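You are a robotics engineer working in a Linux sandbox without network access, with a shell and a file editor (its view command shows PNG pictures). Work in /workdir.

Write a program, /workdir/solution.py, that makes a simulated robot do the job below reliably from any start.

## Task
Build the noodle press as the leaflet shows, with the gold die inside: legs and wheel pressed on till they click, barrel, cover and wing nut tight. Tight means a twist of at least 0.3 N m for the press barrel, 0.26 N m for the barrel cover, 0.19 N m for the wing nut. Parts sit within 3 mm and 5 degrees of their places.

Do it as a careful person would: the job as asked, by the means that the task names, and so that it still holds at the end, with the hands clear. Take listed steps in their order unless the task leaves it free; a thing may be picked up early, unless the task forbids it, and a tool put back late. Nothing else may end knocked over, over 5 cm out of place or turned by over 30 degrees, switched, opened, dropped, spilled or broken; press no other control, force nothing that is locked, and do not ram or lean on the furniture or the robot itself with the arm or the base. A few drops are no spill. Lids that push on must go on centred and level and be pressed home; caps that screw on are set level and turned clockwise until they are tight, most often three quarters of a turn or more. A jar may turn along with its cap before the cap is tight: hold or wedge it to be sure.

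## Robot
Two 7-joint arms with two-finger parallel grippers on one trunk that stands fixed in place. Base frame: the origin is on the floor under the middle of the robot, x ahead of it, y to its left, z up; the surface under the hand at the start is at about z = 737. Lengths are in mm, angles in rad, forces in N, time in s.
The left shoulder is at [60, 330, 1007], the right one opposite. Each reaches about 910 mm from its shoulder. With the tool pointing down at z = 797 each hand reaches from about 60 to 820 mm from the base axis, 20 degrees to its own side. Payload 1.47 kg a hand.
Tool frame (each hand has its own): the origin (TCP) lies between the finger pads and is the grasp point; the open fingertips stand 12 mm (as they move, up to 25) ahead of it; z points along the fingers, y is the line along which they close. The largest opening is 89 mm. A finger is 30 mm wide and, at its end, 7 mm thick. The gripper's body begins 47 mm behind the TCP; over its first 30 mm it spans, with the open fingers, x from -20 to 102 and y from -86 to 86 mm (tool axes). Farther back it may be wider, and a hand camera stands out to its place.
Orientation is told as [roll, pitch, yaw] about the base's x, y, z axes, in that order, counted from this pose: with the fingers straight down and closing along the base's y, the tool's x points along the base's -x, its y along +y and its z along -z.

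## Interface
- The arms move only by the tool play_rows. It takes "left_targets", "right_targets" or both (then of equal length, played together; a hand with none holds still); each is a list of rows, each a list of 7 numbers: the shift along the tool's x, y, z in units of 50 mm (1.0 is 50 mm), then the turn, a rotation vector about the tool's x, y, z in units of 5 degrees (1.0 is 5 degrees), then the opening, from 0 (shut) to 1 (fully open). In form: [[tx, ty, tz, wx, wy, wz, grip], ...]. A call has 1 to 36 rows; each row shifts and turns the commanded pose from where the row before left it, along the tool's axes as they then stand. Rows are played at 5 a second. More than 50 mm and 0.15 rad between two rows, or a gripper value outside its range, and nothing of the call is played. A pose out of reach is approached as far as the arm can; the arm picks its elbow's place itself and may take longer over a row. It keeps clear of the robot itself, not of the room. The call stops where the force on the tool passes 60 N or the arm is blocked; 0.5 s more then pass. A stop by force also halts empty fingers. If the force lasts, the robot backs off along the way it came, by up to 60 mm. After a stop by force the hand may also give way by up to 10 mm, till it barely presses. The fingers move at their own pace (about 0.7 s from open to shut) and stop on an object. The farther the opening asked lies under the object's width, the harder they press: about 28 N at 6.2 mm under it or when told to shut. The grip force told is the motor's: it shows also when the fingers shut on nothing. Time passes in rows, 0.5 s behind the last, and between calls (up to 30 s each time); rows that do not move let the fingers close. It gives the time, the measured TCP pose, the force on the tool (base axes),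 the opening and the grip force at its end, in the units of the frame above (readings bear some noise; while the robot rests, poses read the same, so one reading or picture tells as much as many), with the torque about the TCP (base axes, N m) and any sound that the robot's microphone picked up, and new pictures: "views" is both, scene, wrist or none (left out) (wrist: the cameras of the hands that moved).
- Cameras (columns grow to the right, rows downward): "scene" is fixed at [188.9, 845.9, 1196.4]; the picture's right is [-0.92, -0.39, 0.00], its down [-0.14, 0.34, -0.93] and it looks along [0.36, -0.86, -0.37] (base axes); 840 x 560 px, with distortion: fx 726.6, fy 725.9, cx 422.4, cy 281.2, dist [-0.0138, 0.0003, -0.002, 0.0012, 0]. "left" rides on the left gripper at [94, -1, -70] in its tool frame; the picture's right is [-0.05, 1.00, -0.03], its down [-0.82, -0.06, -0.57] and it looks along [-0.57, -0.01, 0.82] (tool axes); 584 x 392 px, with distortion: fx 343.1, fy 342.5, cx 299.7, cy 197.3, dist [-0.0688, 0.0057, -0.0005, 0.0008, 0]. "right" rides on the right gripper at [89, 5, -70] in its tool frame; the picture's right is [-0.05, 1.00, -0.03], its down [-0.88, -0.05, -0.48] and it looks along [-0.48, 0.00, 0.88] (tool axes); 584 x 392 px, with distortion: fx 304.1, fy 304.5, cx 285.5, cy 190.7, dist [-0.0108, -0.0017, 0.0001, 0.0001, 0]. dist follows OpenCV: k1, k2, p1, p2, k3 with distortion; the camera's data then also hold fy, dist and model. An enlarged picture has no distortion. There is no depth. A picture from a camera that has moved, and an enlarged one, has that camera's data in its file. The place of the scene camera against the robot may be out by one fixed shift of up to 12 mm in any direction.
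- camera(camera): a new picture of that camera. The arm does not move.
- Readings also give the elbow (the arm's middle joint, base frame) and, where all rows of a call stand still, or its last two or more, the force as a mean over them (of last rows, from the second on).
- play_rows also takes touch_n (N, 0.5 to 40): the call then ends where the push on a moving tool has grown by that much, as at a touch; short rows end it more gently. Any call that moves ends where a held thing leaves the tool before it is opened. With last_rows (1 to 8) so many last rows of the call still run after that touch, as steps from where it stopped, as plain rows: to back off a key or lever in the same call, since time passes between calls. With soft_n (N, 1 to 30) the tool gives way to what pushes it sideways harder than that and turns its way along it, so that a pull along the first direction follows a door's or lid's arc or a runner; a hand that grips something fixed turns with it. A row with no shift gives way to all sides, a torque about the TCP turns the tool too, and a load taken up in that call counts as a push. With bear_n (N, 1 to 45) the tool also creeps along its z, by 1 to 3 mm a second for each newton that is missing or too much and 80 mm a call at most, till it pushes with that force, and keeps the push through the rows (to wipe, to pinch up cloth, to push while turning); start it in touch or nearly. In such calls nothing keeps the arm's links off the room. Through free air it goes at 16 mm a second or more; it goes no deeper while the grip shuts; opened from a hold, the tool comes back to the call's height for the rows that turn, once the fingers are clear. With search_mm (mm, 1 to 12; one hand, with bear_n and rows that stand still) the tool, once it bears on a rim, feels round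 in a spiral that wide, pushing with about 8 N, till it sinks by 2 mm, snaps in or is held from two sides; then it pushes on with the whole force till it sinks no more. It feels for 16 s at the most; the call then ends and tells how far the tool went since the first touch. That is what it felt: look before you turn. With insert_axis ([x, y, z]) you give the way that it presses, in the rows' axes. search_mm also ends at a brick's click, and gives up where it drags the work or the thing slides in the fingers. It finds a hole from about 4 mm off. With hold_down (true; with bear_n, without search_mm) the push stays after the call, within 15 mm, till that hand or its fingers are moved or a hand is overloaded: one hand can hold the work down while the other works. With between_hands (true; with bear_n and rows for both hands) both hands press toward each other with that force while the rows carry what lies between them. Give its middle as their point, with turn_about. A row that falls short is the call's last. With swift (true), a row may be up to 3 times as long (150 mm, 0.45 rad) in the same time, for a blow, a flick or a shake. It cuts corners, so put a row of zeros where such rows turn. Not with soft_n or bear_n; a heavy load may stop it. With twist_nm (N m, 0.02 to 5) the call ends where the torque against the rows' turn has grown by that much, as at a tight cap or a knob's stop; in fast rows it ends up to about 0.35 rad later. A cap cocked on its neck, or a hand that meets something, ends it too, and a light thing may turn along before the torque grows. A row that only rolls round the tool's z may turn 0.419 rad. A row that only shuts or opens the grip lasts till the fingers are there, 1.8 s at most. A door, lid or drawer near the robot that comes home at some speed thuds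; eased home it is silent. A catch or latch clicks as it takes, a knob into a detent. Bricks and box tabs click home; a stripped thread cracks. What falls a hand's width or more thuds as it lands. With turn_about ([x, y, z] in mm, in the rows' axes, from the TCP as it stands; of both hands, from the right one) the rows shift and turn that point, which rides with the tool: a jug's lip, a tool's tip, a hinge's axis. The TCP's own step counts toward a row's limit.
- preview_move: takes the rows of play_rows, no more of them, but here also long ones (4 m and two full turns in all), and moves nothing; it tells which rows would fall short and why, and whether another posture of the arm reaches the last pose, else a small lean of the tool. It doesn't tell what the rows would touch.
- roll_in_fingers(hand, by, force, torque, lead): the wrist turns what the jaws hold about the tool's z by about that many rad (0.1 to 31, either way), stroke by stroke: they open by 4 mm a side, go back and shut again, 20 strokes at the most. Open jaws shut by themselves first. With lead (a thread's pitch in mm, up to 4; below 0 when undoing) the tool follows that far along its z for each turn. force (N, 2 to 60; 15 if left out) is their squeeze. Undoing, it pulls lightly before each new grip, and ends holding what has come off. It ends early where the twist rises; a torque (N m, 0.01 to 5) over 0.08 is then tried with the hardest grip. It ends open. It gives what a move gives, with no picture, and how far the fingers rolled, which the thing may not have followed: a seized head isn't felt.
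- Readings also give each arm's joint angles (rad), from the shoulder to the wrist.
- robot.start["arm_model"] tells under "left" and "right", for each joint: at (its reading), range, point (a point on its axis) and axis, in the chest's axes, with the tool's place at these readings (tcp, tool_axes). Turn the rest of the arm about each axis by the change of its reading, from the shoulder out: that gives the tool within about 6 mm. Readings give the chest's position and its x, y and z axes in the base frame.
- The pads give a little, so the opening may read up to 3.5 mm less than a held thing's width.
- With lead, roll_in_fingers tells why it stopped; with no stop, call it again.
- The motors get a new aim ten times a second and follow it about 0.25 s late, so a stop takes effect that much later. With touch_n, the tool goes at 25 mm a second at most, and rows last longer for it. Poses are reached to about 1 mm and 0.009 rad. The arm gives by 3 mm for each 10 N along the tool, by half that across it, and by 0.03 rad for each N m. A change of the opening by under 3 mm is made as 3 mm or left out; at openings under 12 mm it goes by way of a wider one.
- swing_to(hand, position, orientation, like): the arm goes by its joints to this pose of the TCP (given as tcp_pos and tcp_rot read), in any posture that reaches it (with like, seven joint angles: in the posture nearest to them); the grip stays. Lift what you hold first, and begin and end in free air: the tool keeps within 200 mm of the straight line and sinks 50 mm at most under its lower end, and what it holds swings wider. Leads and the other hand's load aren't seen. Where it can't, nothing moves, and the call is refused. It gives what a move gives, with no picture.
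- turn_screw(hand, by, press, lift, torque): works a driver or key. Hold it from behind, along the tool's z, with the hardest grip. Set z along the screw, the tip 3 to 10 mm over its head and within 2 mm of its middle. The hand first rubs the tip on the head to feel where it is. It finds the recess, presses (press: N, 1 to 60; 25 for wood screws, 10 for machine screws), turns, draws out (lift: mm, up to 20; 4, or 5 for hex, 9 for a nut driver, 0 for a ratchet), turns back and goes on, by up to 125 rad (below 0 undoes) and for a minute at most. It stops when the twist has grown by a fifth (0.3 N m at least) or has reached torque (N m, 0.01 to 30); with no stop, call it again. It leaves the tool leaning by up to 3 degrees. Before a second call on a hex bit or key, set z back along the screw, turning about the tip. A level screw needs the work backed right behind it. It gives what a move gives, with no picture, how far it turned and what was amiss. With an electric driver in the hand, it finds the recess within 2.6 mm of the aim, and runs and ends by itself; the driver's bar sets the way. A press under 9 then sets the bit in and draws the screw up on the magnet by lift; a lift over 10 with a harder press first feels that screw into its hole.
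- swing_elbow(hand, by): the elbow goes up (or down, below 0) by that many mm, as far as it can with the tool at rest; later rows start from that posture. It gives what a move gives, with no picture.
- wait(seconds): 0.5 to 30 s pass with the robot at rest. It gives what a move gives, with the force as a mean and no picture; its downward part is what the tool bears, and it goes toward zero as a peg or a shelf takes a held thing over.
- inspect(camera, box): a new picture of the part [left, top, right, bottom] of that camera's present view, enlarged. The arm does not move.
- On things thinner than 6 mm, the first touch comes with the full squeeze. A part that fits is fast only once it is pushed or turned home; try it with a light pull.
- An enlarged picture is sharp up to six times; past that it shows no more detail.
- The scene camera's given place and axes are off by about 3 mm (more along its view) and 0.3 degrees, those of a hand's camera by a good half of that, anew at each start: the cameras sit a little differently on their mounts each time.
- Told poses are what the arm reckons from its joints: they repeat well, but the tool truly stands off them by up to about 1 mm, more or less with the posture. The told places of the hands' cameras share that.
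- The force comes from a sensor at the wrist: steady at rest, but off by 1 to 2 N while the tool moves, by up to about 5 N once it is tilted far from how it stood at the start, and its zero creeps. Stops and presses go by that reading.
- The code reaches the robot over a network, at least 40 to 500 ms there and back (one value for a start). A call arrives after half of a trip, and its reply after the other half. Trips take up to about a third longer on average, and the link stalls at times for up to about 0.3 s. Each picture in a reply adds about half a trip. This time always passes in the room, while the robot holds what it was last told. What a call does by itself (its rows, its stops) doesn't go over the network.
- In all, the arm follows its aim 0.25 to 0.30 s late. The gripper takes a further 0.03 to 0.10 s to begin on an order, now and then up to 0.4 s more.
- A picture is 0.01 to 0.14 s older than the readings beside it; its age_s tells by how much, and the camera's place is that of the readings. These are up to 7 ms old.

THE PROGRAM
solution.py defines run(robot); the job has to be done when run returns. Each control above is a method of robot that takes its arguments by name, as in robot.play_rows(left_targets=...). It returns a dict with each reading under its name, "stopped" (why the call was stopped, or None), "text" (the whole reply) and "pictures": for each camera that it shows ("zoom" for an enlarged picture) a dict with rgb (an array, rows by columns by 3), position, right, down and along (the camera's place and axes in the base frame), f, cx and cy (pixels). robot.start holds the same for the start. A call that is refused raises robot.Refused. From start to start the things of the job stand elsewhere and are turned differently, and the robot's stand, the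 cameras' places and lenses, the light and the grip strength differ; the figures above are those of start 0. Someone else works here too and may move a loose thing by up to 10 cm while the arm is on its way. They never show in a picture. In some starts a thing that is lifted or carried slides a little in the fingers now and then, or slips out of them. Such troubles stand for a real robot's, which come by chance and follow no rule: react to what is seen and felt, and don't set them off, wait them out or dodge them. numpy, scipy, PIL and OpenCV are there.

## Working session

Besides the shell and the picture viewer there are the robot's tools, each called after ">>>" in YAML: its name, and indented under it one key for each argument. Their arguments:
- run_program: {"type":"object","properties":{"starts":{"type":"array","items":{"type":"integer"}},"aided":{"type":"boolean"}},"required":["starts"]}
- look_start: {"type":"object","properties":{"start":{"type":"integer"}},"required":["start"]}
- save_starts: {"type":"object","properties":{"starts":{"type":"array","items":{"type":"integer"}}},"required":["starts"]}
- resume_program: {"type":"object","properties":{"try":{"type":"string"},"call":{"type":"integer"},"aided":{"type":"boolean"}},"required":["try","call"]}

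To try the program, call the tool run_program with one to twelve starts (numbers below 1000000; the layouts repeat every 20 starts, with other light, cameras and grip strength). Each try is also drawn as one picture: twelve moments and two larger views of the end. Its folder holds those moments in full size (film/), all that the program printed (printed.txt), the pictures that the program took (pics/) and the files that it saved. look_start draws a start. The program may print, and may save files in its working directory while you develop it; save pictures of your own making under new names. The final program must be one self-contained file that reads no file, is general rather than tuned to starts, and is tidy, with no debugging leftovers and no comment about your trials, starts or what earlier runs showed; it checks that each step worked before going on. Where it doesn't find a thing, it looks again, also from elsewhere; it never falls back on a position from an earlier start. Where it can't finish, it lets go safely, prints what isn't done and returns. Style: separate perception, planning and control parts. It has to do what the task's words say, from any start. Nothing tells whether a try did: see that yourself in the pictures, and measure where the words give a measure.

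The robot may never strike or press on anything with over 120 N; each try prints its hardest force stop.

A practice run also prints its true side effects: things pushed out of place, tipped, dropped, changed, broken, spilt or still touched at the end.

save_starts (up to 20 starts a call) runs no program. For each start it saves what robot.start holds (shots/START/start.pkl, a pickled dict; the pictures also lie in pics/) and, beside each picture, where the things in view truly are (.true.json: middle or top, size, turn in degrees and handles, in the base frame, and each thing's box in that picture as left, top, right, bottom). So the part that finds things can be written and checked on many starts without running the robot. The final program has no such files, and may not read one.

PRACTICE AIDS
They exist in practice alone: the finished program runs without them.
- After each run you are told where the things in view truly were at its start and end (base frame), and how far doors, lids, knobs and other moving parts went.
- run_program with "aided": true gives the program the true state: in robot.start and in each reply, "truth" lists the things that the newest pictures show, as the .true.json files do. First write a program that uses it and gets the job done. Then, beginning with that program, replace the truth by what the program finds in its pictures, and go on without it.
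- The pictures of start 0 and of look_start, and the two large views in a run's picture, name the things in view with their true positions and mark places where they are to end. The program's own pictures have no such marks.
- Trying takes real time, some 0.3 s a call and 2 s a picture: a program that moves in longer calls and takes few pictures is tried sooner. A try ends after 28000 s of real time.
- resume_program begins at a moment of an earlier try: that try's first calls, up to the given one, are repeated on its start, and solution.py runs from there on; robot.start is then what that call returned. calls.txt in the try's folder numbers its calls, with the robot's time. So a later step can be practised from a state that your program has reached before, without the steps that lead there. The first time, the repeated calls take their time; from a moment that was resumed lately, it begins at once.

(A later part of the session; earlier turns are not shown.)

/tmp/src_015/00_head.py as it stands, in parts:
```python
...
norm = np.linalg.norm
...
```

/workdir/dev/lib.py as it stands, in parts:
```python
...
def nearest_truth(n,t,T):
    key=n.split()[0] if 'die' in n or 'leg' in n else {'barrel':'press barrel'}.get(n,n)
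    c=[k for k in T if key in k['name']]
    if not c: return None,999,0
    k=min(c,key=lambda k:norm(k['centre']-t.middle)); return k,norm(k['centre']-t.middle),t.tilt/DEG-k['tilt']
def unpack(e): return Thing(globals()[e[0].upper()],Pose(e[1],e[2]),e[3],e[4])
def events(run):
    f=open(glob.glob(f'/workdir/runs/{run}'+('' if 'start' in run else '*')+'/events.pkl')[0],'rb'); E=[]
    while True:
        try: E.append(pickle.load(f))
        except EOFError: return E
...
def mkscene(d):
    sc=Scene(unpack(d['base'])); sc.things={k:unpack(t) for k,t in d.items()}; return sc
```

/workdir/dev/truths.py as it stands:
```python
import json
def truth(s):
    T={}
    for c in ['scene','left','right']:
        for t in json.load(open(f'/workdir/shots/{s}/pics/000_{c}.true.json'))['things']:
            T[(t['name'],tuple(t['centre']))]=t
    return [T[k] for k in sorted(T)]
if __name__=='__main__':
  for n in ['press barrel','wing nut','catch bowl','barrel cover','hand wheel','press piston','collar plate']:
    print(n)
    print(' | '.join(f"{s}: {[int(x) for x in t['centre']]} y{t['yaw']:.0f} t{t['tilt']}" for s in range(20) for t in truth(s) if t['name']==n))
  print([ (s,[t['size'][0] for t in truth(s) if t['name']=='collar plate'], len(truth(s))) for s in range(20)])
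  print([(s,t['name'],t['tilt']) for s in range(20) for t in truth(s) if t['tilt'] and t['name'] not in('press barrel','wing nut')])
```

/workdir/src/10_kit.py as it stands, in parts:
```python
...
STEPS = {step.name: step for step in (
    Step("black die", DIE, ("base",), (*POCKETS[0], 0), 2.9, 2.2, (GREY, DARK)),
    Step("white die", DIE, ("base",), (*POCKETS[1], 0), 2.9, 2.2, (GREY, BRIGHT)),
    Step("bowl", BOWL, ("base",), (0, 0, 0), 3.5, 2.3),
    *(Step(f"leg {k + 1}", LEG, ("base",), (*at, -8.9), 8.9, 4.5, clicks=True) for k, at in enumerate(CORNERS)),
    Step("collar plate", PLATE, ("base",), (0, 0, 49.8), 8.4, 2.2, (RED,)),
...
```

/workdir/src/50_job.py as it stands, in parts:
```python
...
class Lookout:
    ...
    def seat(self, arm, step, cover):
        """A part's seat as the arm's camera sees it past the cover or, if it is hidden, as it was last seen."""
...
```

```bash
cd /workdir && cat src/24*.py; cat dev/harness.py dev/drops.py dev/mk.sh dev/lg.sh dev/v.py dev/hist.py; ls runs | tail -20
```

```text
def showing(views, thing):
    """The views in which a good part of the thing lies."""
    return [v for v in views if v.shows(v.project(thing.corners[::5])).mean() > 0.15]


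def exposure(thing, view, others):
    """The share of a thing's edges that the view shows past the other things and the fingers."""
    shown = thing.edges(view.camera.p, [*others, *view.fingers], 400)[0]
    return view.shows(view.project(thing.point(shown))).sum() / len(thing.edges(view.camera.p, most=400)[0])


def agreement(thing, view, tolerance):
    """The share of a thing's edges that lie within about tolerance mm of a like edge in the view."""
    pixels, normals = view.trace(thing, *thing.edges(view.camera.p, most=150))
    return view.support(pixels, normals, tolerance * view.pixels_per_mm(thing.middle)).mean()


def covered(view, things, margin, floor=-np.inf):
    """A mask of the pixels within margin of these things; of those that others may lie on, only the edges count."""
    mask = np.zeros(view.size[::-1], np.uint8)
    under = [thing for thing in things if thing.middle[2] < floor]
    for thing in things:
        if thing.shape in (BASE, PLATE, BOWL) or thing in under:
            points, tangents = thing.edges(view.camera.p, under)
            ends = np.stack([points + way * thing.shape.step * tangents for way in (-0.6, 0.6)], 1)
            cv2.polylines(mask, list(np.clip(view.project(thing.point(ends)), -3e4, 3e4).astype(np.int32)), False, 1, 2)
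        else:
            outline = cv2.convexHull(np.clip(view.project(thing.corners), -3e4, 3e4).astype(np.int32))
            cv2.fillConvexPoly(mask, outline, 1)
    return cv2.dilate(mask, np.ones((2 * margin + 1,) * 2)) > 0


def colour(thing, views, others=()):
    """Logarithms of a thing's red to green, its blue to green and its brightness, against what lies around it."""
    contrasts = []
    for view in showing(views, thing):
        reach = 1.5 * thing.extent * view.pixels_per_mm(thing.middle)
        pixels = np.rint(view.project(thing.middle) + square_grid(reach, reach / 16)).astype(int)
        pixels = pixels[view.shows(pixels)]
        pixels = pixels[~covered(view, [*others, *view.fingers], 1)[pixels[:, 1], pixels[:, 0]]]
        on = thing.hides(view.camera.p + 2000 * view.ray(pixels), view.camera.p)
        if on.sum() > 8 and (~on).sum() > 8:
            tones = np.log(view.rgb[pixels[:, 1], pixels[:, 0]] + 8.0) @ TONES
            contrasts.append(tones[on] - np.median(tones[~on], 0))
    return np.median(np.vstack(contrasts), 0) if contrasts else None


def free_edges(view, model, region, known, cell):
    """Slopes, directions and lengths of the edges that lie in the region, at the model's height, on no known thing."""
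    places, normals, strengths = view.edgels
    ground = view.on_level(places, model.middle[2])
    columns, rows = np.clip(np.rint(places).astype(int), 0, view.size - 1).T
    drawn = np.zeros(view.size[::-1], np.uint8)
    drawn[rows, columns] = strengths > 0.7
    _, chains, stats, _ = cv2.connectedComponentsWithStats(drawn)
    long = (stats[chains[rows, columns], cv2.CC_STAT_AREA] >= 8) & (strengths > 0.7)
    taken = covered(view, [*known, *view.fingers], 4, model.corners[:, 2].min())[rows, columns]
    chosen = np.nonzero(long & region(ground, 30) & ~taken)[0]
    if len(chosen) < 40:
        return None
    pixel = view.camera.local(ground)[:, 2] / view.f
    thin = max(1, int(1.3 * cell / np.median(pixel[chosen])))
    angles = heading(normals.T) % np.pi
    chosen = chosen[::thin][np.argsort(angles[chosen[::thin]])]
    rays = view.ray(places[chosen])
    return (np.tile((rays[:, :2] / rays[:, 2:]).T, 3), np.concatenate([angles[chosen] + k * np.pi for k in (-1, 0, 1)]),
            np.tile((pixel * thin)[chosen], 3))


def vote(view, thing, edges, cell, count):
    """The thing at its likeliest level shifts: each edge in the view votes with each like edge of the thing."""
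    slopes, angles, lengths = edges
    eye = view.camera.p
    centred = thing.shifted(eye + np.r_[slopes.mean(1), 1] * (thing.middle - eye)[2] - thing.middle)
    points, tangents = centred.edges(eye, most=110)
    own_angles = heading(view.trace(centred, points, tangents)[1].T) % np.pi
    first, last = np.searchsorted(angles, [own_angles - 0.2, own_angles + 0.2])
    own = np.repeat(np.arange(len(points)), last - first)
    if len(own) == 0:
        return []
    seen = np.arange(len(own)) + (last - np.cumsum(last - first))[own]
    offsets = (thing.point(points) - eye).T / cell
    cells = [np.rint(slopes[k][seen] * offsets[2][own] - offsets[k][own]).astype(int) for k in (0, 1)]
    corner = np.array([c.min() - 5 for c in cells])
    size = np.array([c.max() + 6 for c in cells]) - corner
    tally = np.bincount((cells[0] - corner[0]) * size[1] + cells[1] - corner[1], lengths[seen], size.prod())
    tally = tally.reshape(size).astype(np.float32) / (len(points) * cell)
    tally = cv2.GaussianBlur(tally, (0, 0), 0.8) - 0.7 * cv2.blur(tally, (9, 9))
    found = []
    for _ in range(count):
        _, top, _, peak = cv2.minMaxLoc(tally)
        found.append(replace(thing.shifted([*(cell * (corner + peak[::-1])), 0]), score=top))
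        cv2.circle(tally, peak, int(thing.shape.radius / cell), 0, -1)
    return found


def rests(shape, tier):
    """Turns in which a shape may rest: standing (tier 0), lying or leaning (1), propped on an edge (2), anyhow (3)."""
    def round_about(step, period=2 * np.pi):
        return [turn(Z * a) for a in np.arange(0, max(period, 0.01) - 1e-6, step)]

    step = min(15 * DEG, 7 / shape.extent)
    standing = round_about(step, 0 if shape is WHEEL else shape.period)
    if tier == 0:
        return standing
    if tier == 3:
        return [a @ turn(Y * tilt) @ s for tilt in np.arange(36, 181 if shape.lying else 90, 24) * DEG
                for a in round_about(24 * DEG) for s in round_about(30 * DEG, shape.period)]
    if shape.lying is None:
        return [a @ turn(X * tier * 13 * DEG) @ a.T @ s for a in round_about(np.pi / 3 / tier) for s in standing]
    slopes = [0 * X] if tier == 1 else np.array([Y, -Y]) * 6.5 / shape.extent
    if shape is NUT:
        slopes = [0.3 * X, -0.3 * X, (TIPPED - NUT.lying) * Y] if tier == 1 else [0 * X, *slopes]
    return [a @ turn(slope) @ turn(Y * shape.lying) for a in round_about(step) for slope in slopes]


def apart(a, b):
    """Whether two things are far enough from each other to be two."""
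    return norm((a.middle - b.middle)[:2]) > 0.6 * (a.shape.radius + b.shape.radius) * a.scale


def proposals(models, views, region, known, count):
    """The likeliest places of any of the models, each with the view that suggests it."""
    cell = np.clip(models[0].extent / 25, 1.2, 4.0)
    found = []
    for view in views:
        edges = free_edges(view, models[0], region, known, cell)
        if edges:
            found += [(thing, view) for model in models for thing in vote(view, model, edges, cell, count)]
    found = sorted((f for f in found if region(f[0].middle, 0)), key=lambda f: -f[0].score)[:50 * count]
    chosen = []
    for thing, view in sorted(found, key=lambda f: -f[0].score * agreement(f[0], f[1], 0.7 * cell) ** 2):
        if sum(not apart(thing, other) for other, _ in chosen) < 2:
            chosen.append((thing, view))
    return chosen[:2 * count]


def best_spin(thing, view):
    spins = [thing.at(thing.pose @ spun(a)) for a in np.arange(0, thing.shape.period, 4 * DEG)]
    return max(spins, key=lambda spin: agreement(spin, view, 1.0))


def confirm(guess, source, views, known):
    """A proposal moved along its line of sight to where all the views agree, and fitted to them."""
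    sight = (guess.middle - source.camera.p) / (guess.middle - source.camera.p)[2]
    views = showing(views, guess)
    rises = np.arange(-14, 20, 2.0)
    merit = -1e-3 * np.abs(rises)
    for view in views:
        points, tangents = guess.edges(view.camera.p, [*known, *view.fingers])
        pixels = view.project(guess.point(points) + rises[:, None, None] * sight)
        merit += view.support(pixels, view.trace(guess, points, tangents)[1], view.pixels_per_mm(guess.middle)).sum(1)
    thing = guess.shifted(rises[merit.argmax()] * sight)
    if thing.shape is WHEEL:
        thing = best_spin(thing, source)
    for coarse in (1.5, 0.8):
        thing = fit(thing, views, loose(thing, 3, 0.1), 3, known, slack=0.8, coarse=coarse)
        if thing.score < 0.3:
            break
    return thing

# ---- dev harness ----
import pickle, time, traceback
np.set_printoptions(precision=2,suppress=True)
_L=open('log.txt','w',buffering=1); _S=dict(n=0,truth={},ev=[],t0=time.time(),clock=0,shots=0)
def _f(v,d=1): return '['+' '.join('%.*f'%(d,x) for x in np.ravel(v))+']'
def _log(*a): print(*a,file=_L)
def _truth(n,t):
    key=n.split()[0] if 'die' in n or 'leg' in n else {'barrel':'press barrel'}.get(n,n)
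    c=[k for k in _S['truth'] if key in k['name']]
    return min(c,key=lambda k:norm(k['centre']-t.middle)) if c else None
def _th(n,t):
    if t is None: return 'None'
    k=_truth(n,t); s='%s %.2f %s t%.1f'%(n,t.score,_f(t.middle),t.tilt/DEG)
    return s+(' err%s T%d'%(_f(t.middle-k['centre']),k['tilt']) if k else '')
def _pk(t): return t and (t.shape.name,t.pose.p,t.pose.R,t.scale,t.score)
def _pv(v): return dict(id=v.id,cam=(v.camera.p,v.camera.R),f=v.f,c=v.centre+.5,fingers=[_pk(f) for f in v.fingers])
_EV=open('events.pkl','wb')
def _ev(**k): pickle.dump(dict(k,call=_S['n'],truth=_S['truth']),_EV); _EV.flush()
def _wrap(owner,name):
    def deco(fn):
        old=owner[name] if isinstance(owner,dict) else getattr(owner,name); new=lambda *a,**k:fn(old,*a,**k)
        owner.__setitem__(name,new) if isinstance(owner,dict) else setattr(owner,name,new)
    return deco
@_wrap(Link,'call')
def _(old,self,control,**a):
    try: r=old(self,control,**a)
    except Setback as e: _log('  REFUSED',control,e); raise
    _S['n']+=1; _S['clock']=self.readings.get('clock',0)
    if control=='inspect': _S['truth']=r.get('truth') or []; return r
    h=a.get('hand') or ('left' if 'left_targets' in a else 'right'); rows=np.array(a.get(h+'_targets',[[0]*7]))
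    ex={k:v for k,v in r.items() if not k.startswith(('left_','right_','chest')) and k not in('text','truth','pictures','clock') and v is not None}
    _log('  .',_S['n'],r.get('clock'),control[:4],h[0],len(rows),*['%s=%s'%(k,v if np.isscalar(v) else _f(v)) for k,v in a.items() if 'targets' not in k and k not in('hand','like','orientation','position')],_f(r[h+'_tcp_pos']),_f(r[h+'_tcp_rot'],3),'F',_f(r[h+'_contact_force']),'T',_f(r[h+'_wrist_torque'],2),'w',r[h+'_grip_width'],r[h+'_grip_force'],'q',_f(r[h+'_joint angles']),ex or '')
    return r
@_wrap(Arm,'picture')
def _(old,self,box):
    v=old(self,box); v.id=_S['n']; return v
@_wrap(Setback,'__init__')
def _(old,self,*a): _log('!! SETBACK',*a); _S.setdefault('setbacks',[]).append('%s@%d: %s'%(_S.get('step'),_S['n'],a[0][:60])); old(self,*a)
@_wrap(globals(),'track')
def _(old,g,view,spread,others,reach=6.):
    t=old(g,view,spread,others,reach); n=t.shape.name
    if n in('die','leg'): n=_S['step'] if n in _S['step'] else 'gold die'
    _log(' track',view.id,_th(n,t),'moved',_f(t.middle-g[0].middle)); _ev(kind='track',name=n,step=_S.get('step'),guess=_pk(g[0]),thing=_pk(t),views=[_pv(view)],others=[_pk(o) for o in others],spread=spread); return t
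@_wrap(Scene,'recognise')
def _(old,self,n,g,views):
    t=old(self,n,g,views); _log(' recognise',[v.id for v in views],_th(n,t),'guess',_f(g.middle),t and colour(t,views,self.others(n))); _ev(kind='recognise',name=n,guess=_pk(g),thing=_pk(t),views=[_pv(v) for v in views],scene={k:_pk(o) for k,o in self.things.items()}); return t
@_wrap(Scene,'identify')
def _(old,self,names,views,*a):
    _ev(kind='identify',names=names,views=[_pv(v) for v in views],scene={k:_pk(o) for k,o in self.things.items()})
    d=old(self,names,views,*a); _log(' identify base',_f(self.base.pose.p),'%.4f'%self.base.scale,[(n,round(self.things[n].score,2)) for n in names if n in self.things],'doubt',[(n,round(t.score,2),_f(t.middle,0)) for n,t in d[:6]]); return d
@_wrap(Scene,'follow_press')
def _(old,self,views):
    b=self.base; _ev(kind='follow',views=[_pv(v) for v in views],scene={k:_pk(o) for k,o in self.things.items()}); old(self,views); _log(' follow',[v.id for v in views],'%.2f'%self.base.score,_f(self.base.middle-b.middle))
@_wrap(Lookout,'gauge')
def _(old,self): old(self); _log(' gauge',_f(self.scene.base.pose.p),'%.4f'%self.scene.base.scale)
def _tell(g,t):
    if not g.hand: return 'NONE'
    h=t.pose.inverse()@g.pick; q=g.pick.local(t.point(Z*(GRIPS[t.shape].low+GRIPS[t.shape].high)/2))
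    return '%s cost %.1f lean %.0f x %.0f bite %.1f arc %.0f'%(g.hand,g.cost,np.arctan2(h.R[2,0],-h.R[2,2])/DEG,q[0],fingertip(g.width)-q[2],g.arc/DEG)
@_wrap(Planner,'transfer')
def _(old,self,step,*a):
    _ev(kind='transfer',name=step.name,scene={k:_pk(o) for k,o in self.scene.things.items()})
    g=old(self,step,*a); _log(' plan',_tell(g,self.scene.things[step.name])); return g
@_wrap(Planner,'stroke')
def _(old,self,n,*a,**k): g=old(self,n,*a,**k); _log(' stroke',_tell(g,self.scene.things[n])); return g
@_wrap(Assembly,'insert')
def _(old,self,arm,step,pose,*a):
    _log(' insert to',_f(pose.p)); r=old(self,arm,step,pose,*a); _log(' inserted',r,'off',_f(arm.tool(arm.load.pose.p)-pose(arm.load.pose.p))); return r
@_wrap(Assembly,'persist')
def _(old,self,step):
    _S['step']=step.name; _log('==',step.name,'mount','call',_S['n'],'clock',_S['clock'],'real %.0f'%(time.time()-_S['t0']))
    _ev(kind='state',name=step.name,scene={k:_pk(o) for k,o in self.scene.things.items()},cams={h:((a.camera.mount.p,a.camera.mount.R),(a.camera.correction.p,a.camera.correction.R)) for h,a in self.hands.arms.items()})
    return old(self,step)
for _n in ('tighten','tamp','tug'):
    @_wrap(Assembly,_n)
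    def _(old,self,step): _log('==',step.name,old.__name__,'call',_S['n'],'clock',_S['clock'],'real %.0f'%(time.time()-_S['t0'])); return old(self,step)
@_wrap(Planner,'relay')
def _(old,self,n,*a): g=old(self,n,*a); _log(' relay',_tell(g,self.scene.things[n]),'w %.1f'%g.width); _S.setdefault('setbacks',[]).append('relay '+n); return g
@_wrap(Arm,'screw')
def _(old,self,c,arc,t):
    _S['peak']=0; r=old(self,c,arc,t); _log(' screw',r,'%.2f'%_S['peak'])
    if r: _S.setdefault('tight',[]).append(round(float(_S['peak']),2))
    return r
@_wrap(Arm,'twist')
def _(old,self,c): r=old(self,c); _S['peak']=max(_S.get('peak',0),r); return r
@_wrap(Scene,'is_seated')
def _(old,self,step):
    r=old(self,step); d=self.things[step.name].middle-self.seat(step).middle
    if norm(d)<30: _log(' seated',r,_f(d))
    return r
@_wrap(globals(),'run')
def _(old,robot):
    try: old(robot)
    except Exception: _log(traceback.format_exc()); print(traceback.format_exc()[-700:])
    print('clock',_S['clock'],'real %.0f'%(time.time()-_S['t0']),'calls',_S['n'],'tight',_S.get('tight'),_S.get('setbacks',[])[:12] if _S.get('tell',1) else '')
_R=np.random.default_rng(int(time.time()*1000)%100000); _S['dropped']=set(); _S['tell']=0; _S['res']=[]
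_SKIP=('leg 2','leg 3')
Assembly.tighten=lambda self,step:None
@_wrap(Assembly,'place')
def _(old,self,arm,step,grasp):
    if step.name not in _S['dropped'] and step.name not in _SKIP:
        _S['dropped'].add(step.name)
        way=self.planner.route(arm.hand,arm.tool,arm.joints,grasp.place.shifted((step.entry*self.scene.base.scale+HOVER)*Z),Hull(arm.opening,arm.opening,arm.load))
        rows=arm.rows(way,30,.145); k=int(_R.integers(1,8)); w=min(1,(arm.opening+25)/FULL_OPENING); _log('## DROP',step.name,k)
        rows=[[*map(float,r),arm.asked/FULL_OPENING if i<k else w] for i,r in enumerate((rows+[[0]*6]*9)[:k+3])]
        self.link.call('play_rows',**{arm.hand+'_targets':rows}); arm.set_opening(0)
    return old(self,arm,step,grasp)
@_wrap(Assembly,'persist')
def _(old,self,step):
    n=len(_S.setdefault('setbacks',[])); ok='ok'
    try: old(self,step)
    except Setback as e:
        ok='FAIL'
        if step.name not in self.scene.things: self.scene.things[step.name]=self.scene.seat(step)
    more=[s.split(': ')[-1][:14] for s in _S['setbacks'][n+1:]]
    if more or ok!='ok': print(step.name,ok,more)
#!/bin/bash
cd /workdir; cat src/*.py > solution.py; [ "$1" = final ] || cat dev/harness.py "$@" >> solution.py; python -c "import ast;ast.parse(open('solution.py').read())"; wc -l solution.py
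#!/bin/bash
# lg.sh run from-pattern to-pattern : compact log
awk "/$2/,/$3/" /workdir/runs/$1/log.txt | sed -E -e 's/\{?"(right|left) joints allow[^]]*\]\}?,?//; s/ q \[[^]]*\]//; s/the force on the tool changed by as much as was asked/touch/g; s/; the commanded pose now lies on the row.s line, as far along as the tool got//g; s/\((right|left) hand\)//g; s/.stopped in row [0-9]+ .: "[^"]*"//; s/\{.stopped.: "stopped in row/ST/; s/play //'
"""v.py run:id,id ... [-c crop] : pictures of events with the fit drawn"""
from lib import *
ims=[]; raw='-r' in sys.argv
for a in sys.argv[1:]:
    if ':' not in a: continue
    run,ids=a.split(':'); run=run.replace('s','_start'); E=events(run)
    for i in map(int,ids.split(',')):
        e,v=[(e,v) for e in E if 'views' in e for v in e['views'] if v['id']==i][-1]
        v=eview(run,v); t=e.get('thing') or e.get('guess')
        im=draw(v,[] if raw or not t else [unpack(t)],[unpack(o) for o in e.get('others',[]) if o[0]!='stand'])
        ims.append(cv2.putText(im,f'{run} {i}',(5,15),0,.5,(255,255,0),1))
mont(ims,2 if len(ims)<5 else 3,'/workdir/pics/a.png',1 if len(ims)<5 else .8)
"""hist.py run key : how a thing's true place changed"""
from lib import *
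E=events(sys.argv[1].replace('s','_start')); step=None
for key in sys.argv[2:]:
    last=None
    for e in E:
        if e['kind']=='state': step=e['name']
        for t in e['truth']:
            if key in t['name'] and (last is None or norm(np.array(t['centre'])-last)>2.5):
                last=np.array(t['centre']); print(key,'@',e['call'],step,t['centre'],'T',t['tilt'])
019_start19
019_start2
019_start50
019_start8
020_start20
020_start21
020_start39
020_start64
021_start21
021_start37
021_start46
021_start47
022_start63
022_start70
022_start74
022_start79
023_start62
023_start65
023_start69
023_start71
```

```bash
cd /workdir && dev/lg.sh 023_start62 '== white die' '== bowl' | grep -v '^  \.' | cut -c1-220; echo; dev/lg.sh 023_start71 '== white die' '== bowl' | grep -v '^  \.' | cut -c1-220; cat dev/lib.py
```

```text
== white die mount call 125 clock 237.2 real 300
 recognise [129, 131] white die 0.90 [373.3 -188.9 773.5] t0.1 err[-0.7 -0.9 1.5] T0 guess [373.2 -188.4 771.7] [-0.22  0.36  0.56]
 plan left cost 4.0 lean -0 x -0 bite 2.0 arc 0
 track 134 white die 0.92 [373.9 -187.4 772.4] t0.1 err[-0.1 0.6 0.4] T0 moved [0.7 1.5 -1.1]
## DROP white die 4
!! SETBACK it slipped out of the fingers
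 follow [145, 147] 0.61 [0.0 0.0 0.0]
 recognise [149, 151] white die 0.77 [478.3 -142.5 767.2] t0.3 err[57.3 24.5 3.2] T0 guess [463.9 -148.2 777.7] [-0.54  0.06  0.84]
 seated True [-1.3 -1.0 -4.8]
== bowl mount call 151 clock 308.7 real 365

== white die mount call 121 clock 155.9 real 243
 recognise [123, 125] white die 0.93 [439.8 -210.4 756.5] t0.1 err[0.8 -0.4 1.5] T0 guess [439.0 -210.4 754.0] [-0.2   0.28  0.5 ]
 plan left cost 4.2 lean -0 x -0 bite 2.0 arc 0
 track 128 white die 0.92 [439.1 -210.2 755.9] t0.2 err[0.1 -0.2 0.9] T0 moved [-0.7 0.2 -0.6]
## DROP white die 4
!! SETBACK it slipped out of the fingers
 follow [139, 141] 0.63 [0.0 0.0 0.0]
 recognise [143, 145] white die 0.68 [530.4 -149.5 755.9] t4.4 err[48.4 30.5 1.9] T19 guess [517.9 -158.3 760.7] [-0.53  0.12  0.84]
 seated False [-1.1 -0.2 1.3]
 plan left cost 6.4 lean -0 x -0 bite 0.5 arc 0
 track 148 white die 0.69 [533.6 -148.2 757.7] t3.9 err[51.6 31.8 3.7] T19 moved [3.2 1.4 -4.2]
!! SETBACK the fingers missed it
 follow [156, 158] 0.63 [0.0 0.0 0.0]
 recognise [160, 162] white die 0.93 [531.7 -148.5 750.0] t0.2 err[49.7 32.5 -3.0] T19 guess [533.6 -148.2 757.7] [-0.49  0.1   0.86]
 seated True [0.2 0.9 -4.7]
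== bowl mount call 162 clock 247.6 real 332
import glob,pickle,sys,time,json,os
sys.path.insert(0,'/workdir/dev')
from mont import mont
from truths import truth
for _f in sorted(glob.glob('/workdir/src/*.py')): exec(compile(open(_f).read(),_f,'exec'))
np.set_printoptions(precision=2,suppress=True,linewidth=170)
def campose(p):
    u,_,v=np.linalg.svd(np.c_[p['right'],p['down'],p['along']]); return Pose(np.array(p['position'],float),u@v)
def draw(view,things,others=(),k=1,crop=None,shift=False):
    im=cv2.resize(view.rgb,None,fx=k,fy=k,interpolation=cv2.INTER_CUBIC)
    for t in things:
        P,T=t.edges(view.camera.p,[*[o for o in others if o is not t],*view.fingers])
        if not len(P): continue
        u,n=view.trace(t,P,T)
        if shift: u=u+view.best_shift(u,n,6)
        o,w=view.match(u,n); z=view.pixels_per_mm(t.middle)
        for a,b,c in zip(u,o,w):
            if abs(a).max()<5000: cv2.circle(im,tuple(np.rint((a+.5)*k-.5).astype(int).tolist()),1 if k>1 else 0,(0,255,0) if c>0 and abs(b)<max(1,.3*z) else (255,0,255),-1)
    if crop:
        c=view.project(things[0].middle)*k; r=things[0].extent*view.pixels_per_mm(things[0].middle)*k*1.15
        M=np.array([[1,0,r-c[0]],[0,1,r-c[1]]])*crop/2/r; im=cv2.warpAffine(im,M,(crop,crop),flags=cv2.INTER_AREA)
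    return im
def logviews(run,tag,cal=None):
    L=pickle.load(open(f'/workdir/runs/{run}/log.pkl','rb')); cal=cal or pickle.load(open('/workdir/dev/cal7.pkl','rb'))
    return [View(p,campose(p)@Pose(cal[h][:3],turn(cal[h][3:]))) for t,h,p,_ in L if t==tag]
def section(v,t,r,h0,h1,res):
    ex=unit(np.cross(t.middle-v.camera.p,t.pose.axis)); xs=np.arange(-r,r,res); hs=np.arange(h1,h0,-res)
    P=t.pose.p+t.scale*(xs[None,:,None]*ex+hs[:,None,None]*t.pose.axis); u=v.project(P).astype(np.float32)
    im=cv2.remap(v.rgb,u[...,0],u[...,1],cv2.INTER_CUBIC); im=(255*(im/255.)**.75).astype(np.uint8)
    for s in t.shape.solids:
        if isinstance(s,Lathe):
            for a,b in s.profile:
                for sg in(-1,1): cv2.circle(im,(int((sg*a+r)/res+.5),int((h1-b)/res+.5)),1,(0,255,0),-1)
    return im
def xray(t,V,r0,r1,h0,h1,res=.15):
    rs=np.arange(r0,r1,res); hs=np.arange(h1,h0,-res); a=np.linspace(0,2*np.pi,72,endpoint=False); M=0
    for v in V:
        P,T=t.edges(v.camera.p); u,n=v.trace(t,P,T)
        tt=fit(t,[v],freedom([1,1,.01],0,axes=turn_onto(Z,unit(t.middle-v.camera.p))),reach=1.5,slack=.01)
        Rr,H,A=np.meshgrid(rs,hs,a); P=np.c_[(Rr*np.cos(A)).ravel(),(Rr*np.sin(A)).ravel(),H.ravel()]; T=np.c_[-np.sin(A).ravel(),np.cos(A).ravel(),0*H.ravel()]
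        u,n=v.trace(tt,P,T); M=M+v.support(u,n,.9).reshape(Rr.shape).mean(2)/len(V)
    M=ndimage.gaussian_filter(M,.7); pk=np.argwhere((M==ndimage.maximum_filter(M,(7,5)))&(M>.27)); pk=sorted(pk.tolist(),key=lambda q:-M[q[0],q[1]])[:12]
    return ' '.join('(%.1f,%.1f):%.2f'%(rs[j],hs[i],M[i,j]) for i,j in pk)
def survey(s):
    d=pickle.load(open(glob.glob(f'/workdir/runs/01[123]_start{s}/survey.pkl')[0],'rb'))
    for e in d['log']: e[2]['rgb']=cv2.imdecode(e[2].pop('png'),1)
    return d
def surveyviews(s,cal=True):
    d=survey(s); st=d['start']; V={}
    for h in HANDS:
        cam=HandCamera(st['pictures'][h],Pose(np.array(st[h+'_tcp_pos']),Rotation.from_euler('xyz',st[h+'_tcp_rot']).as_matrix()@DOWN))
        E=[e for e in d['log'] if e[0]=='finger' and e[1]==h]
        if cal: assert cam.calibrate([cam.view(e[2],Pose(*e[3]),e[4]) for e in E],Pose(*E[0][3]),E[0][4])
        for e in d['log']:
            if e[1]==h: V.setdefault(e[0],[]).append(cam.view(e[2],Pose(*e[3]),e[4]))
        p=dict(st['pictures'][h]); K=np.array([[p['f'],0,p['cx']-.5],[0,p['fy'],p['cy']-.5],[0,0,1]]); K2=K.copy(); K2[1,1]=p['f']
        p['rgb']=cv2.undistort(p['rgb'],K,np.array(p['dist']),None,K2)
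        V.setdefault('start',[]).append(cam.view(p,Pose(np.array(st[h+'_tcp_pos']),Rotation.from_euler('xyz',st[h+'_tcp_rot']).as_matrix()@DOWN),88.8))
    return V,d['truth']
def rims(obs,tol=.3):
    """obs: (view, thing, others) with the thing laid on that view; prints per rim dr, dh and support"""
    S=obs[0][1].shape; G={}
    for v,t,oth in obs:
        eye=t.pose.local(v.camera.p)/t.scale; lines=[]
        for i,so in enumerate(S.solids):
            if isinstance(so,Lathe):
                for rim,(P,T) in zip(so.rims,so.creases(S.step)): lines.append(((i,)+tuple(map(float,rim)),P,T,np.cross(T,Z),Z))
                for P,T in so.outlines(eye,S.step): q=P-so.at; lines.append(((i,round(float(norm(q[:,:2],axis=1).mean()),2),'side%.0f'%q[:,2].mean()),P,T,unit(q*[1,1,0]),0*Z))
            else:
                ax=so.frame.axis
                for P,T in so.creases(S.step):
                    q=so.frame.local(P); hole=np.ptp(T,axis=0).max()>1; nm='hole%.0f'%(np.ptp(q[:,0])/2) if hole else 'edge%.0f'%(heading(T[0]@so.frame.R)/DEG) if len(P)>3 else 'corner'
                    lines.append(((min(i,2) if S is WHEEL else min(i,1) if S is NUT else i,nm,round(float(q[0,2]),2)),P,T,np.cross(T,ax),ax))
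        for key,P,T,out,ax in lines:
            W=t.point(P); k=np.ones(len(P),bool)
            for o in(t,*oth,*v.fingers): k&=~o.hides(W,v.camera.p)
            u,n=v.trace(t,P,T); k&=v.shows(u)
            if k.sum()<1: continue
            z=v.pixels_per_mm(t.middle); o,w=v.match(u[k],n[k]); w=w*np.exp(-.5*(o/max(.8,tol*z))**2); g=pixel_gradients(v,W[k],n[k])@t.pose.R*t.scale
            G.setdefault(key,[]).append(np.c_[(g*out[k]).sum(1)/z,g@ax/z,o/z,w])
    for key,rows in G.items():
        r=np.vstack(rows); w=r[:,3]
        if len(r)<5*len(obs): continue
        x=np.linalg.solve(r[:,:2].T@(r[:,:2]*w[:,None])+np.eye(2)*.02*w.sum()+1e-6*np.eye(2),r[:,:2].T@(w*r[:,2]))
        print('%s %+.2f %+.2f s%.2f n%d;'%(','.join(map(str,key)),*x,w.mean(),len(r)/len(obs)),end=' ')
    print()
def laid(t,v,oth=()): return fit(t,[v],freedom([2,2,.01],0,axes=turn_onto(Z,unit(t.middle-v.camera.p))),reach=1,others=oth,slack=.01)
def nearest_truth(n,t,T):
    key=n.split()[0] if 'die' in n or 'leg' in n else {'barrel':'press barrel'}.get(n,n)
    c=[k for k in T if key in k['name']]
    if not c: return None,999,0
    k=min(c,key=lambda k:norm(k['centre']-t.middle)); return k,norm(k['centre']-t.middle),t.tilt/DEG-k['tilt']
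def unpack(e): return Thing(globals()[e[0].upper()],Pose(e[1],e[2]),e[3],e[4])
def events(run):
    f=open(glob.glob(f'/workdir/runs/{run}'+('' if 'start' in run else '*')+'/events.pkl')[0],'rb'); E=[]
    while True:
        try: E.append(pickle.load(f))
        except EOFError: return E
_PM={}
def eview(run,v):
    d=glob.glob(f'/workdir/runs/{run}' if 'start' in run else f'/workdir/runs/{run}*')[0]
    if d not in _PM:
        ids=[int(l.split()[0]) for l in open(d+'/calls.txt') if 'inspect' in l]
        fs=sorted(glob.glob(d+'/pics/*_zoom.png'),key=lambda f:int(os.path.basename(f).split('_')[0])); _PM[d]=dict(zip(ids,fs))
    rgb=cv2.imread(_PM[d][v['id']])[...,::-1].copy()
    w=View(dict(rgb=rgb,f=v['f'],cx=v['c'][0],cy=v['c'][1]),Pose(*v['cam']),[unpack(f) for f in v['fingers']]); w.id=v['id']; return w
def mkscene(d):
    sc=Scene(unpack(d['base'])); sc.things={k:unpack(t) for k,t in d.items()}; return sc
```

```bash
cd /workdir && cat src/20*.py
```

```text
# ======================================================================================
# Perception
# ======================================================================================

SHAPE_ERROR = 0.003
TONES = np.array([[1, 0, 1 / 3], [-1, -1, 1 / 3], [0, 1, 1 / 3]])


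class View:
    """An undistorted picture with its camera's pose, and the edges found in it."""
    BINS = 12

    def __init__(self, picture, camera, fingers=()):
        self.rgb, self.camera, self.fingers = picture["rgb"], camera, list(fingers)
        self.f, self.centre = picture["f"], np.array([picture["cx"], picture["cy"]]) - 0.5
        self.size = np.array(self.rgb.shape[1::-1])

    def project(self, points):
        local = self.camera.local(points)
        return self.f * local[..., :2] / np.maximum(local[..., 2:], 1.0) + self.centre

    def ray(self, pixels):
        flat = (np.asarray(pixels, float) - self.centre) / self.f
        return unit(flat @ self.camera.R[:, :2].T + self.camera.axis)

    def on_level(self, pixels, z):
        rays = self.ray(pixels)
        return self.camera.p + rays * (z - self.camera.p[2]) / np.minimum(rays[..., 2:], -1e-3)

    def pixels_per_mm(self, point):
        return self.f / max(self.camera.local(point)[2], 1.0)

    def shows(self, pixels, margin=3):
        return ((pixels >= margin) & (pixels < self.size - margin - 1)).all(-1)

    @cached_property
    def edgels(self):
        """Sub-pixel places, normals and strengths (0 to 1) of the picture's colour edges."""
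        image = cv2.GaussianBlur(self.rgb.astype(np.float32), (0, 0), 0.8)
        gx, gy = (cv2.Scharr(image, cv2.CV_32F, *d) / 32 for d in ((1, 0), (0, 1)))
        xx, yy, xy = (gx * gx).sum(2), (gy * gy).sum(2), (gx * gy).sum(2)
        size = np.sqrt((xx + yy + np.hypot(xx - yy, 2 * xy)) / 2)
        contrast = np.sqrt(((gx * gx + gy * gy) / (image + 40) ** 2).sum(2))
        floor = max(0.012, 2.5 * np.median(contrast))
        rows, columns = np.nonzero(contrast > floor)
        angle = np.arctan2(2 * xy[rows, columns], (xx - yy)[rows, columns]) / 2
        places, normals, here = np.c_[columns, rows], np.c_[np.cos(angle), np.sin(angle)], size[rows, columns]
        before, after = (ndimage.map_coordinates(size, (places + s * normals).T[::-1], order=1) for s in (-1, 1))
        peak = (here > before) & (here >= after)
        places = places + normals * ((after - before) / (2 * (2 * here - before - after) + 1e-9))[:, None]
        return places[peak], normals[peak], np.minimum(1.0, contrast[rows, columns][peak] / (2 * floor))

    @cached_property
    def distances(self):
        """For each edge direction, every pixel's distance to such an edge, in quarter pixels."""
        places, normals, strengths = self.edgels
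        columns, rows = np.clip(np.rint(places).astype(int), 0, self.size - 1).T
        angles = heading(normals.T)
        maps = []
        for k in range(self.BINS):
            chosen = (np.abs(wrap(angles - k * np.pi / self.BINS, np.pi)) < 0.26) & (strengths > 0.6)
            free = np.ones(self.size[::-1], np.uint8)
            free[rows[chosen], columns[chosen]] = 0
            maps.append(np.minimum(4 * cv2.distanceTransform(free, cv2.DIST_L2, 3), 255).astype(np.uint8))
        return np.array(maps)

    @cached_property
    def tree(self):
        return cKDTree(self.keys(*self.edgels[:2]))

    @staticmethod
    def keys(places, normals):
        nx, ny = normals.T
        return np.c_[places, 4 * (nx * nx - ny * ny), 8 * nx * ny]

    def trace(self, thing, points, tangents):
        """Pixels and picture normals of a thing's edge points."""
        pixels = self.project(thing.point(points))
        along = unit(self.project(thing.point(points + 0.1 * tangents)) - pixels)
        return pixels, along[:, ::-1] * [1, -1]

    def support(self, pixels, normals, tolerance):
        """How near (0 to 1) each pixel is to an edge of its direction; 0 outside the picture."""
        bins = np.rint(np.arctan2(normals[..., 1], normals[..., 0]) * self.BINS / np.pi).astype(int) % self.BINS
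        cells = np.clip(np.rint(pixels).astype(int), 0, self.size - 1)
        table = np.exp(-0.5 * (np.arange(256) / 4 / tolerance) ** 2).astype(np.float32)
        return table[self.distances[bins, cells[..., 1], cells[..., 0]]] * self.shows(pixels, 0)

    def best_shift(self, pixels, normals, reach):
        """The shift, within reach pixels, that lays these edge points best on the picture's edges."""
        thin = max(1, len(pixels) // 160)
        pixels, normals = pixels[::thin], normals[::thin]
        step = max(1.0, reach / 14)
        shifts = square_grid(reach, step)
        while True:
            merit = self.support(pixels + shifts[:, None], normals, max(1.0, 0.7 * step)).mean(1)
            best = shifts[np.argsort(-merit)[:10]]
            if step <= 1:
                return best[0]
            step = max(1.0, step / 2.5)
            shifts = (best[:, None] + square_grid(2 * step, step)).reshape(-1, 2)

    def match(self, pixels, normals):
        """Each point's offset along its normal to the nearest like edge, and the trust in that match."""
        places, found, strengths = self.edgels
        if len(places) == 0:
            return np.zeros(len(pixels)), np.zeros(len(pixels))
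        nearest = self.tree.query(self.keys(pixels, normals))[1]
        gap = places[nearest] - pixels
        offset = (gap * normals).sum(1)
        aside = (gap ** 2).sum(1) - offset ** 2
        alike = np.abs((found[nearest] * normals).sum(1))
        return offset, strengths[nearest] * (alike > 0.9) * (aside < 6 + 0.3 * offset ** 2)


def freedom(shift, tilt, spin=0.0, size=0.0, axes=np.eye(3), axis=Z):
    """How far a fit may move a thing: columns of spreads of (shift, turn, scale)."""
    spread = np.zeros((7, 8))
    spread[:3, :3] = axes * shift
    spread[3:6, 3:6] = (np.eye(3) - np.outer(axis, axis)) @ (axes * tilt)
    spread[3:6, 6] = spin * axis
    spread[6, 7] = size
    return spread


def loose(thing, shift, tilt):
    """The freedom of a thing that may be off in every way."""
    return freedom(shift, tilt, max(tilt, 0.03) * bool(thing.shape.period), axis=thing.pose.axis)


def moved(thing, change):
    """The thing shifted, turned about its middle and rescaled by a (shift, turn, scale) vector."""
    R, scale = turn(change[3:6]) @ thing.pose.R, thing.scale * (1 + change[6])
    return replace(thing, pose=Pose(thing.middle + change[:3] - R @ (scale * thing.shape.middle), R), scale=scale)


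def pixel_gradients(view, world, normals):
    """How far each point's pixel moves along its normal for each mm that the point moves."""
    local = view.camera.local(world)
    depth = local[:, 2:]
    slope = np.c_[normals, -(normals * local[:, :2] / depth).sum(1)] * view.f / depth
    return slope @ view.camera.R.T


def fit(guess, views, spread, reach=6.0, others=(), slack=0.4, coarse=1.0):
    """Lays a thing's edges on those of the views, each of which may be off by about slack mm."""
    spread = np.c_[np.eye(7)[6] * SHAPE_ERROR, spread]
    shared = spread.shape[1]
    thing, state = guess, np.zeros(shared + 2 * len(views))
    own = [slice(shared + 2 * i, shared + 2 * i + 2) for i in range(len(views))]
    zooms = [view.pixels_per_mm(guess.middle) for view in views]
    marks = []
    for round_, tolerance in enumerate(np.geomspace(coarse, 0.2, 12)):
        if round_ % 5 == 0:
            edges = [thing.edges(v.camera.p, [*others, *v.fingers]) for v in views]
        normal, pull, marks = np.eye(len(state)), -state, [np.zeros(10)]
        for view, (points, tangents), mine, zoom in zip(views, edges, own, zooms):
            pixels, normals = view.trace(thing, points, tangents)
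            if round_ == 0 and reach and view.shows(pixels).sum() > 8:
                state[mine] = view.best_shift(pixels, normals, reach * zoom) / (slack * zoom)
                pull[mine] = -state[mine]
            pixels = pixels + state[mine] * slack * zoom
            shown = view.shows(pixels)
            if shown.sum() < 8:
                continue
            world, pixels, normals = thing.point(points[shown]), pixels[shown], normals[shown]
            offset, trust = view.match(pixels, normals)
            width = max(0.6, tolerance * zoom)
            weight = trust * np.exp(-0.5 * (offset / width) ** 2) / width ** 2 * min(1, 80 / len(points))
            slope = pixel_gradients(view, world, normals)
            arm = world - thing.middle
            rows = np.zeros((len(world), len(state)))
            rows[:, :shared] = np.c_[slope, np.cross(arm, slope), (slope * arm).sum(1)] @ spread
            rows[:, mine] = normals * slack * zoom
            normal += rows.T @ (rows * weight[:, None])
            pull += rows.T @ (weight * offset)
            marks.append(trust * np.exp(-0.5 * (offset / max(0.8, 0.3 * zoom)) ** 2))
        state = state + np.linalg.solve(normal, pull)
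        thing = moved(guess, spread @ state[:shared])
    discord = np.mean(state[shared:] ** 2) if views else 0.0
    score = np.concatenate(marks).mean() / (1 + (discord / 25) ** 2)
    return replace(moved(guess, spread[:, 1:] @ state[1:shared]), score=float(score))
```

```bash
cd /workdir && export OMP_NUM_THREADS=1 OPENBLAS_NUM_THREADS=1 && python dev/v.py 023s71:160,162 023s62:149,151 && grep -h -A1 -E 'track [0-9]+ (white|black) die' runs/02[12]*/log.txt | grep -B1 seated | grep -v '^--' | cut -c1-160 | head -40
```

```text
 track 77 black die 0.90 [615.8 -291.1 759.6] t0.1 err[-0.2 -1.1 0.6] T0 moved [0.2 -0.1 0.8]
 seated True [0.2 -0.1 0.8]
 track 97 white die 0.87 [549.0 -286.5 759.9] t0.1 err[-0.0 -0.5 0.9] T0 moved [0.3 0.1 1.1]
 seated True [0.3 0.1 1.1]
 track 78 black die 0.90 [571.6 -83.1 762.2] t0.3 err[0.6 0.9 1.2] T0 moved [-0.4 0.5 0.3]
 seated True [-0.4 0.5 0.3]
 track 101 white die 0.91 [502.4 -86.0 761.8] t0.4 err[0.4 1.0 0.8] T0 moved [0.5 -0.1 0.7]
 seated True [0.5 -0.1 0.7]
 track 77 black die 0.82 [626.5 -237.2 777.9] t0.6 err[0.5 -0.2 0.9] T0 moved [0.8 0.2 1.0]
 seated True [0.8 0.2 1.0]
 track 97 white die 0.91 [559.0 -232.5 777.7] t0.1 err[1.0 -0.5 0.7] T0 moved [0.0 0.2 1.2]
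 seated True [0.0 0.2 1.2]
 track 77 black die 0.90 [583.0 -69.3 769.2] t0.1 err[0.0 0.7 0.2] T0 moved [-0.2 0.2 0.6]
 seated True [-0.2 0.2 0.6]
 track 98 white die 0.89 [513.3 -78.5 768.6] t0.1 err[-0.7 0.5 -0.4] T0 moved [0.5 -0.0 1.2]
 seated True [0.5 -0.0 1.2]
 track 77 black die 0.89 [637.3 -204.7 779.1] t0.2 err[0.3 0.3 0.1] T0 moved [-0.1 0.5 0.9]
 seated True [-0.1 0.5 0.9]
 track 97 white die 0.90 [567.1 -209.3 779.2] t0.2 err[0.1 -0.3 0.2] T0 moved [-0.3 0.5 0.7]
 seated True [-0.3 0.5 0.7]
 track 77 black die 0.87 [726.8 -145.4 765.2] t0.3 err[-0.2 0.6 0.2] T0 moved [-0.2 0.3 0.6]
 seated True [-0.2 0.3 0.6]
 track 97 white die 0.87 [656.1 -149.2 765.7] t0.2 err[-0.9 0.8 0.7] T0 moved [0.2 0.1 1.1]
 seated True [0.2 0.1 1.1]
 track 78 black die 0.92 [625.5 -27.0 760.2] t0.3 err[-1.5 -1.0 1.2] T0 moved [0.1 0.7 0.5]
 seated True [0.1 0.7 0.5]
 track 101 white die 0.91 [558.1 -33.8 760.3] t0.4 err[-0.9 -0.8 1.3] T0 moved [-0.0 0.4 0.7]
 seated True [-0.0 0.4 0.7]
 track 78 black die 0.81 [652.8 -197.7 763.2] t0.5 err[0.8 -0.7 1.2] T0 moved [-0.4 0.5 1.2]
 seated True [-0.4 0.5 1.2]
 track 98 white die 0.90 [583.8 -192.8 762.9] t0.2 err[0.8 -0.8 0.9] T0 moved [0.2 0.5 0.9]
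 seated True [0.2 0.5 0.9]
```

View /workdir/pics/a.png

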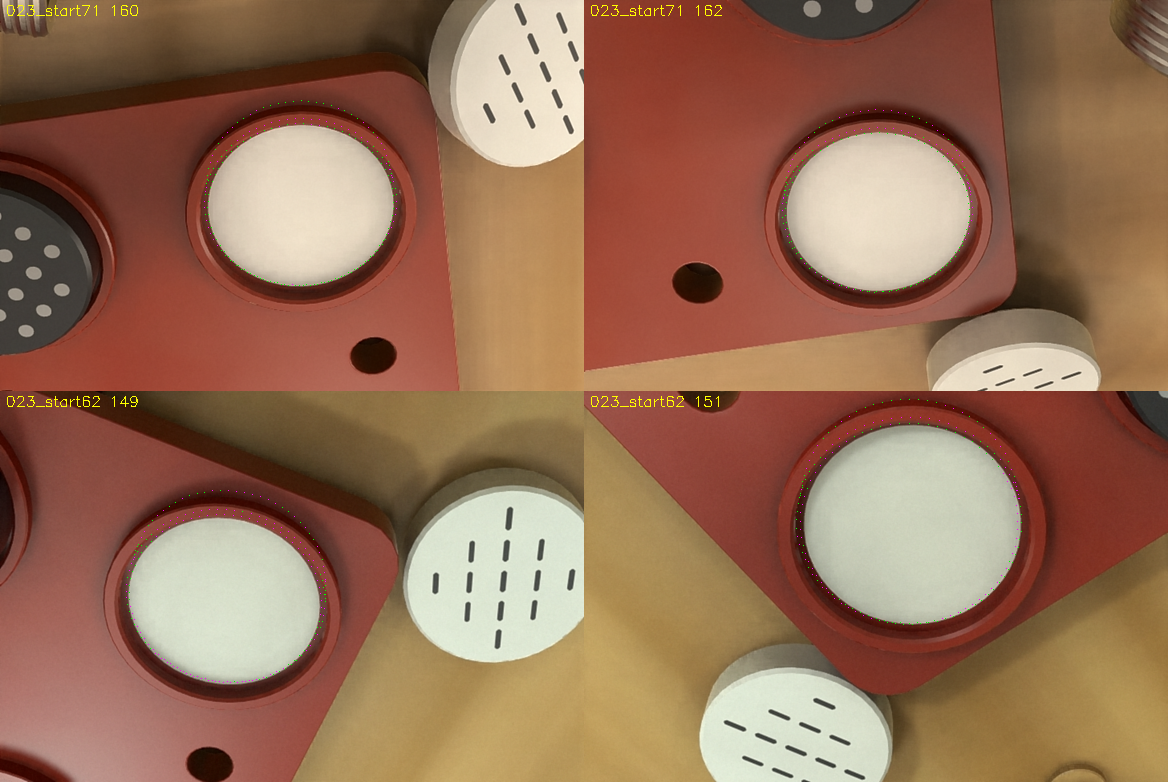

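```bash
cd /workdir && export OMP_NUM_THREADS=1 OPENBLAS_NUM_THREADS=1 && cat > dev/a.py <<'E'
from lib import *
for d in sorted(glob.glob('/workdir/runs/02[0-3]_*')):
    run=os.path.basename(d); E=events(run)
    for e in E:
        if e['kind']!='recognise': continue
        n=e['name']; g=unpack(e['guess']); sc=mkscene(e['scene'])
        try: at=norm(sc.seat(STEPS[n]).middle-g.middle)<.5
        except KeyError: at=False
        t=e['thing'] and unpack(e['thing'])
        k,dist,dt=nearest_truth(n,t or g,e['truth'])
        if at or (t and (dist>5 or abs(dt)>12)) or (not t and dist<30): print(run,[v['id'] for v in e['views']],n,'SEAT' if at else '', t and '%.2f'%t.score,'dist %.1f dt %.0f'%(dist,dt),k and k['tilt'])
    print(run,{(t['name'],round(t['tilt'],-1)) for e in E for t in e['truth'] if t['tilt']>130})
E
python dev/a.py
```

```text
020_start20 set()
020_start21 set()
020_start39 [836, 838] wing nut  None dist 3.7 dt 1 0
020_start39 [960, 962] wing nut  0.53 dist 458.2 dt 110 0
020_start39 [1014, 1016] wing nut  0.49 dist 326.6 dt 161 0
020_start39 [1018, 1020] wing nut  0.49 dist 327.5 dt 167 0
020_start39 [1022, 1024] wing nut  0.50 dist 326.2 dt 168 0
020_start39 set()
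020_start64 set()
021_start21 set()
021_start37 set()
021_start46 set()
021_start47 set()
022_start63 set()
022_start70 set()
022_start74 set()
022_start79 set()
023_start62 [149, 151] white die  0.77 dist 62.4 dt 0 0
023_start62 [1192, 1194] washer  0.63 dist 67.3 dt 9 9
023_start62 [1201, 1203] washer  0.68 dist 68.4 dt 7 9
023_start62 [1209, 1211] washer  0.67 dist 67.9 dt 5 9
023_start62 [1217, 1219] washer  0.68 dist 69.7 dt -1 9
023_start62 [1225, 1227] washer  0.68 dist 67.6 dt -2 9
023_start62 set()
023_start65 [265, 267] leg 1  None dist 20.6 dt 1 0
023_start65 [1199, 1201] washer  0.87 dist 1.7 dt -180 180
023_start65 [1220, 1222] washer  0.86 dist 2.1 dt -180 180
023_start65 [1235, 1237] washer  0.86 dist 1.7 dt -180 180
023_start65 [1254, 1256] washer  0.87 dist 1.4 dt -180 180
023_start65 [1269, 1271] washer  0.87 dist 1.2 dt -180 180
023_start65 [1280, 1282] washer  0.88 dist 1.7 dt -180 180
023_start65 [1295, 1297] washer  0.83 dist 1.8 dt -180 180
023_start65 [1314, 1316] washer  0.87 dist 1.9 dt -179 180
023_start65 [1329, 1331] washer  0.84 dist 1.5 dt -180 180
023_start65 [1351, 1353] washer  0.86 dist 1.3 dt -180 180
023_start65 [1366, 1368] washer  0.85 dist 1.4 dt -180 180
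023_start65 [1376, 1378] washer  0.87 dist 1.8 dt -180 180
023_start65 [1395, 1397] washer  0.88 dist 1.6 dt -180 180
023_start65 [1410, 1412] washer  0.89 dist 2.0 dt -180 180
023_start65 {('washer', 180)}
023_start69 [595, 597] barrel SEAT None dist 189.0 dt 0 0
023_start69 [1239, 1241] washer  0.83 dist 1.0 dt -180 180
023_start69 [1255, 1257] washer  0.82 dist 1.1 dt -180 180
023_start69 {('washer', 180)}
023_start71 [143, 145] white die  0.68 dist 57.2 dt -15 19
023_start71 [160, 162] white die  0.93 dist 59.5 dt -19 19
023_start71 [685, 687] piston  None dist 5.7 dt 7 85
023_start71 [697, 699] piston SEAT None dist 175.2 dt -85 85
023_start71 [770, 772] piston SEAT None dist 175.2 dt -85 85
023_start71 [842, 844] piston SEAT None dist 175.2 dt -85 85
023_start71 [916, 918] piston SEAT None dist 175.2 dt -85 85
023_start71 [988, 990] piston SEAT None dist 175.2 dt -85 85
023_start71 [1061, 1063] piston SEAT None dist 175.2 dt -85 85
023_start71 [1134, 1136] piston SEAT None dist 175.2 dt -85 85
023_start71 set()
```

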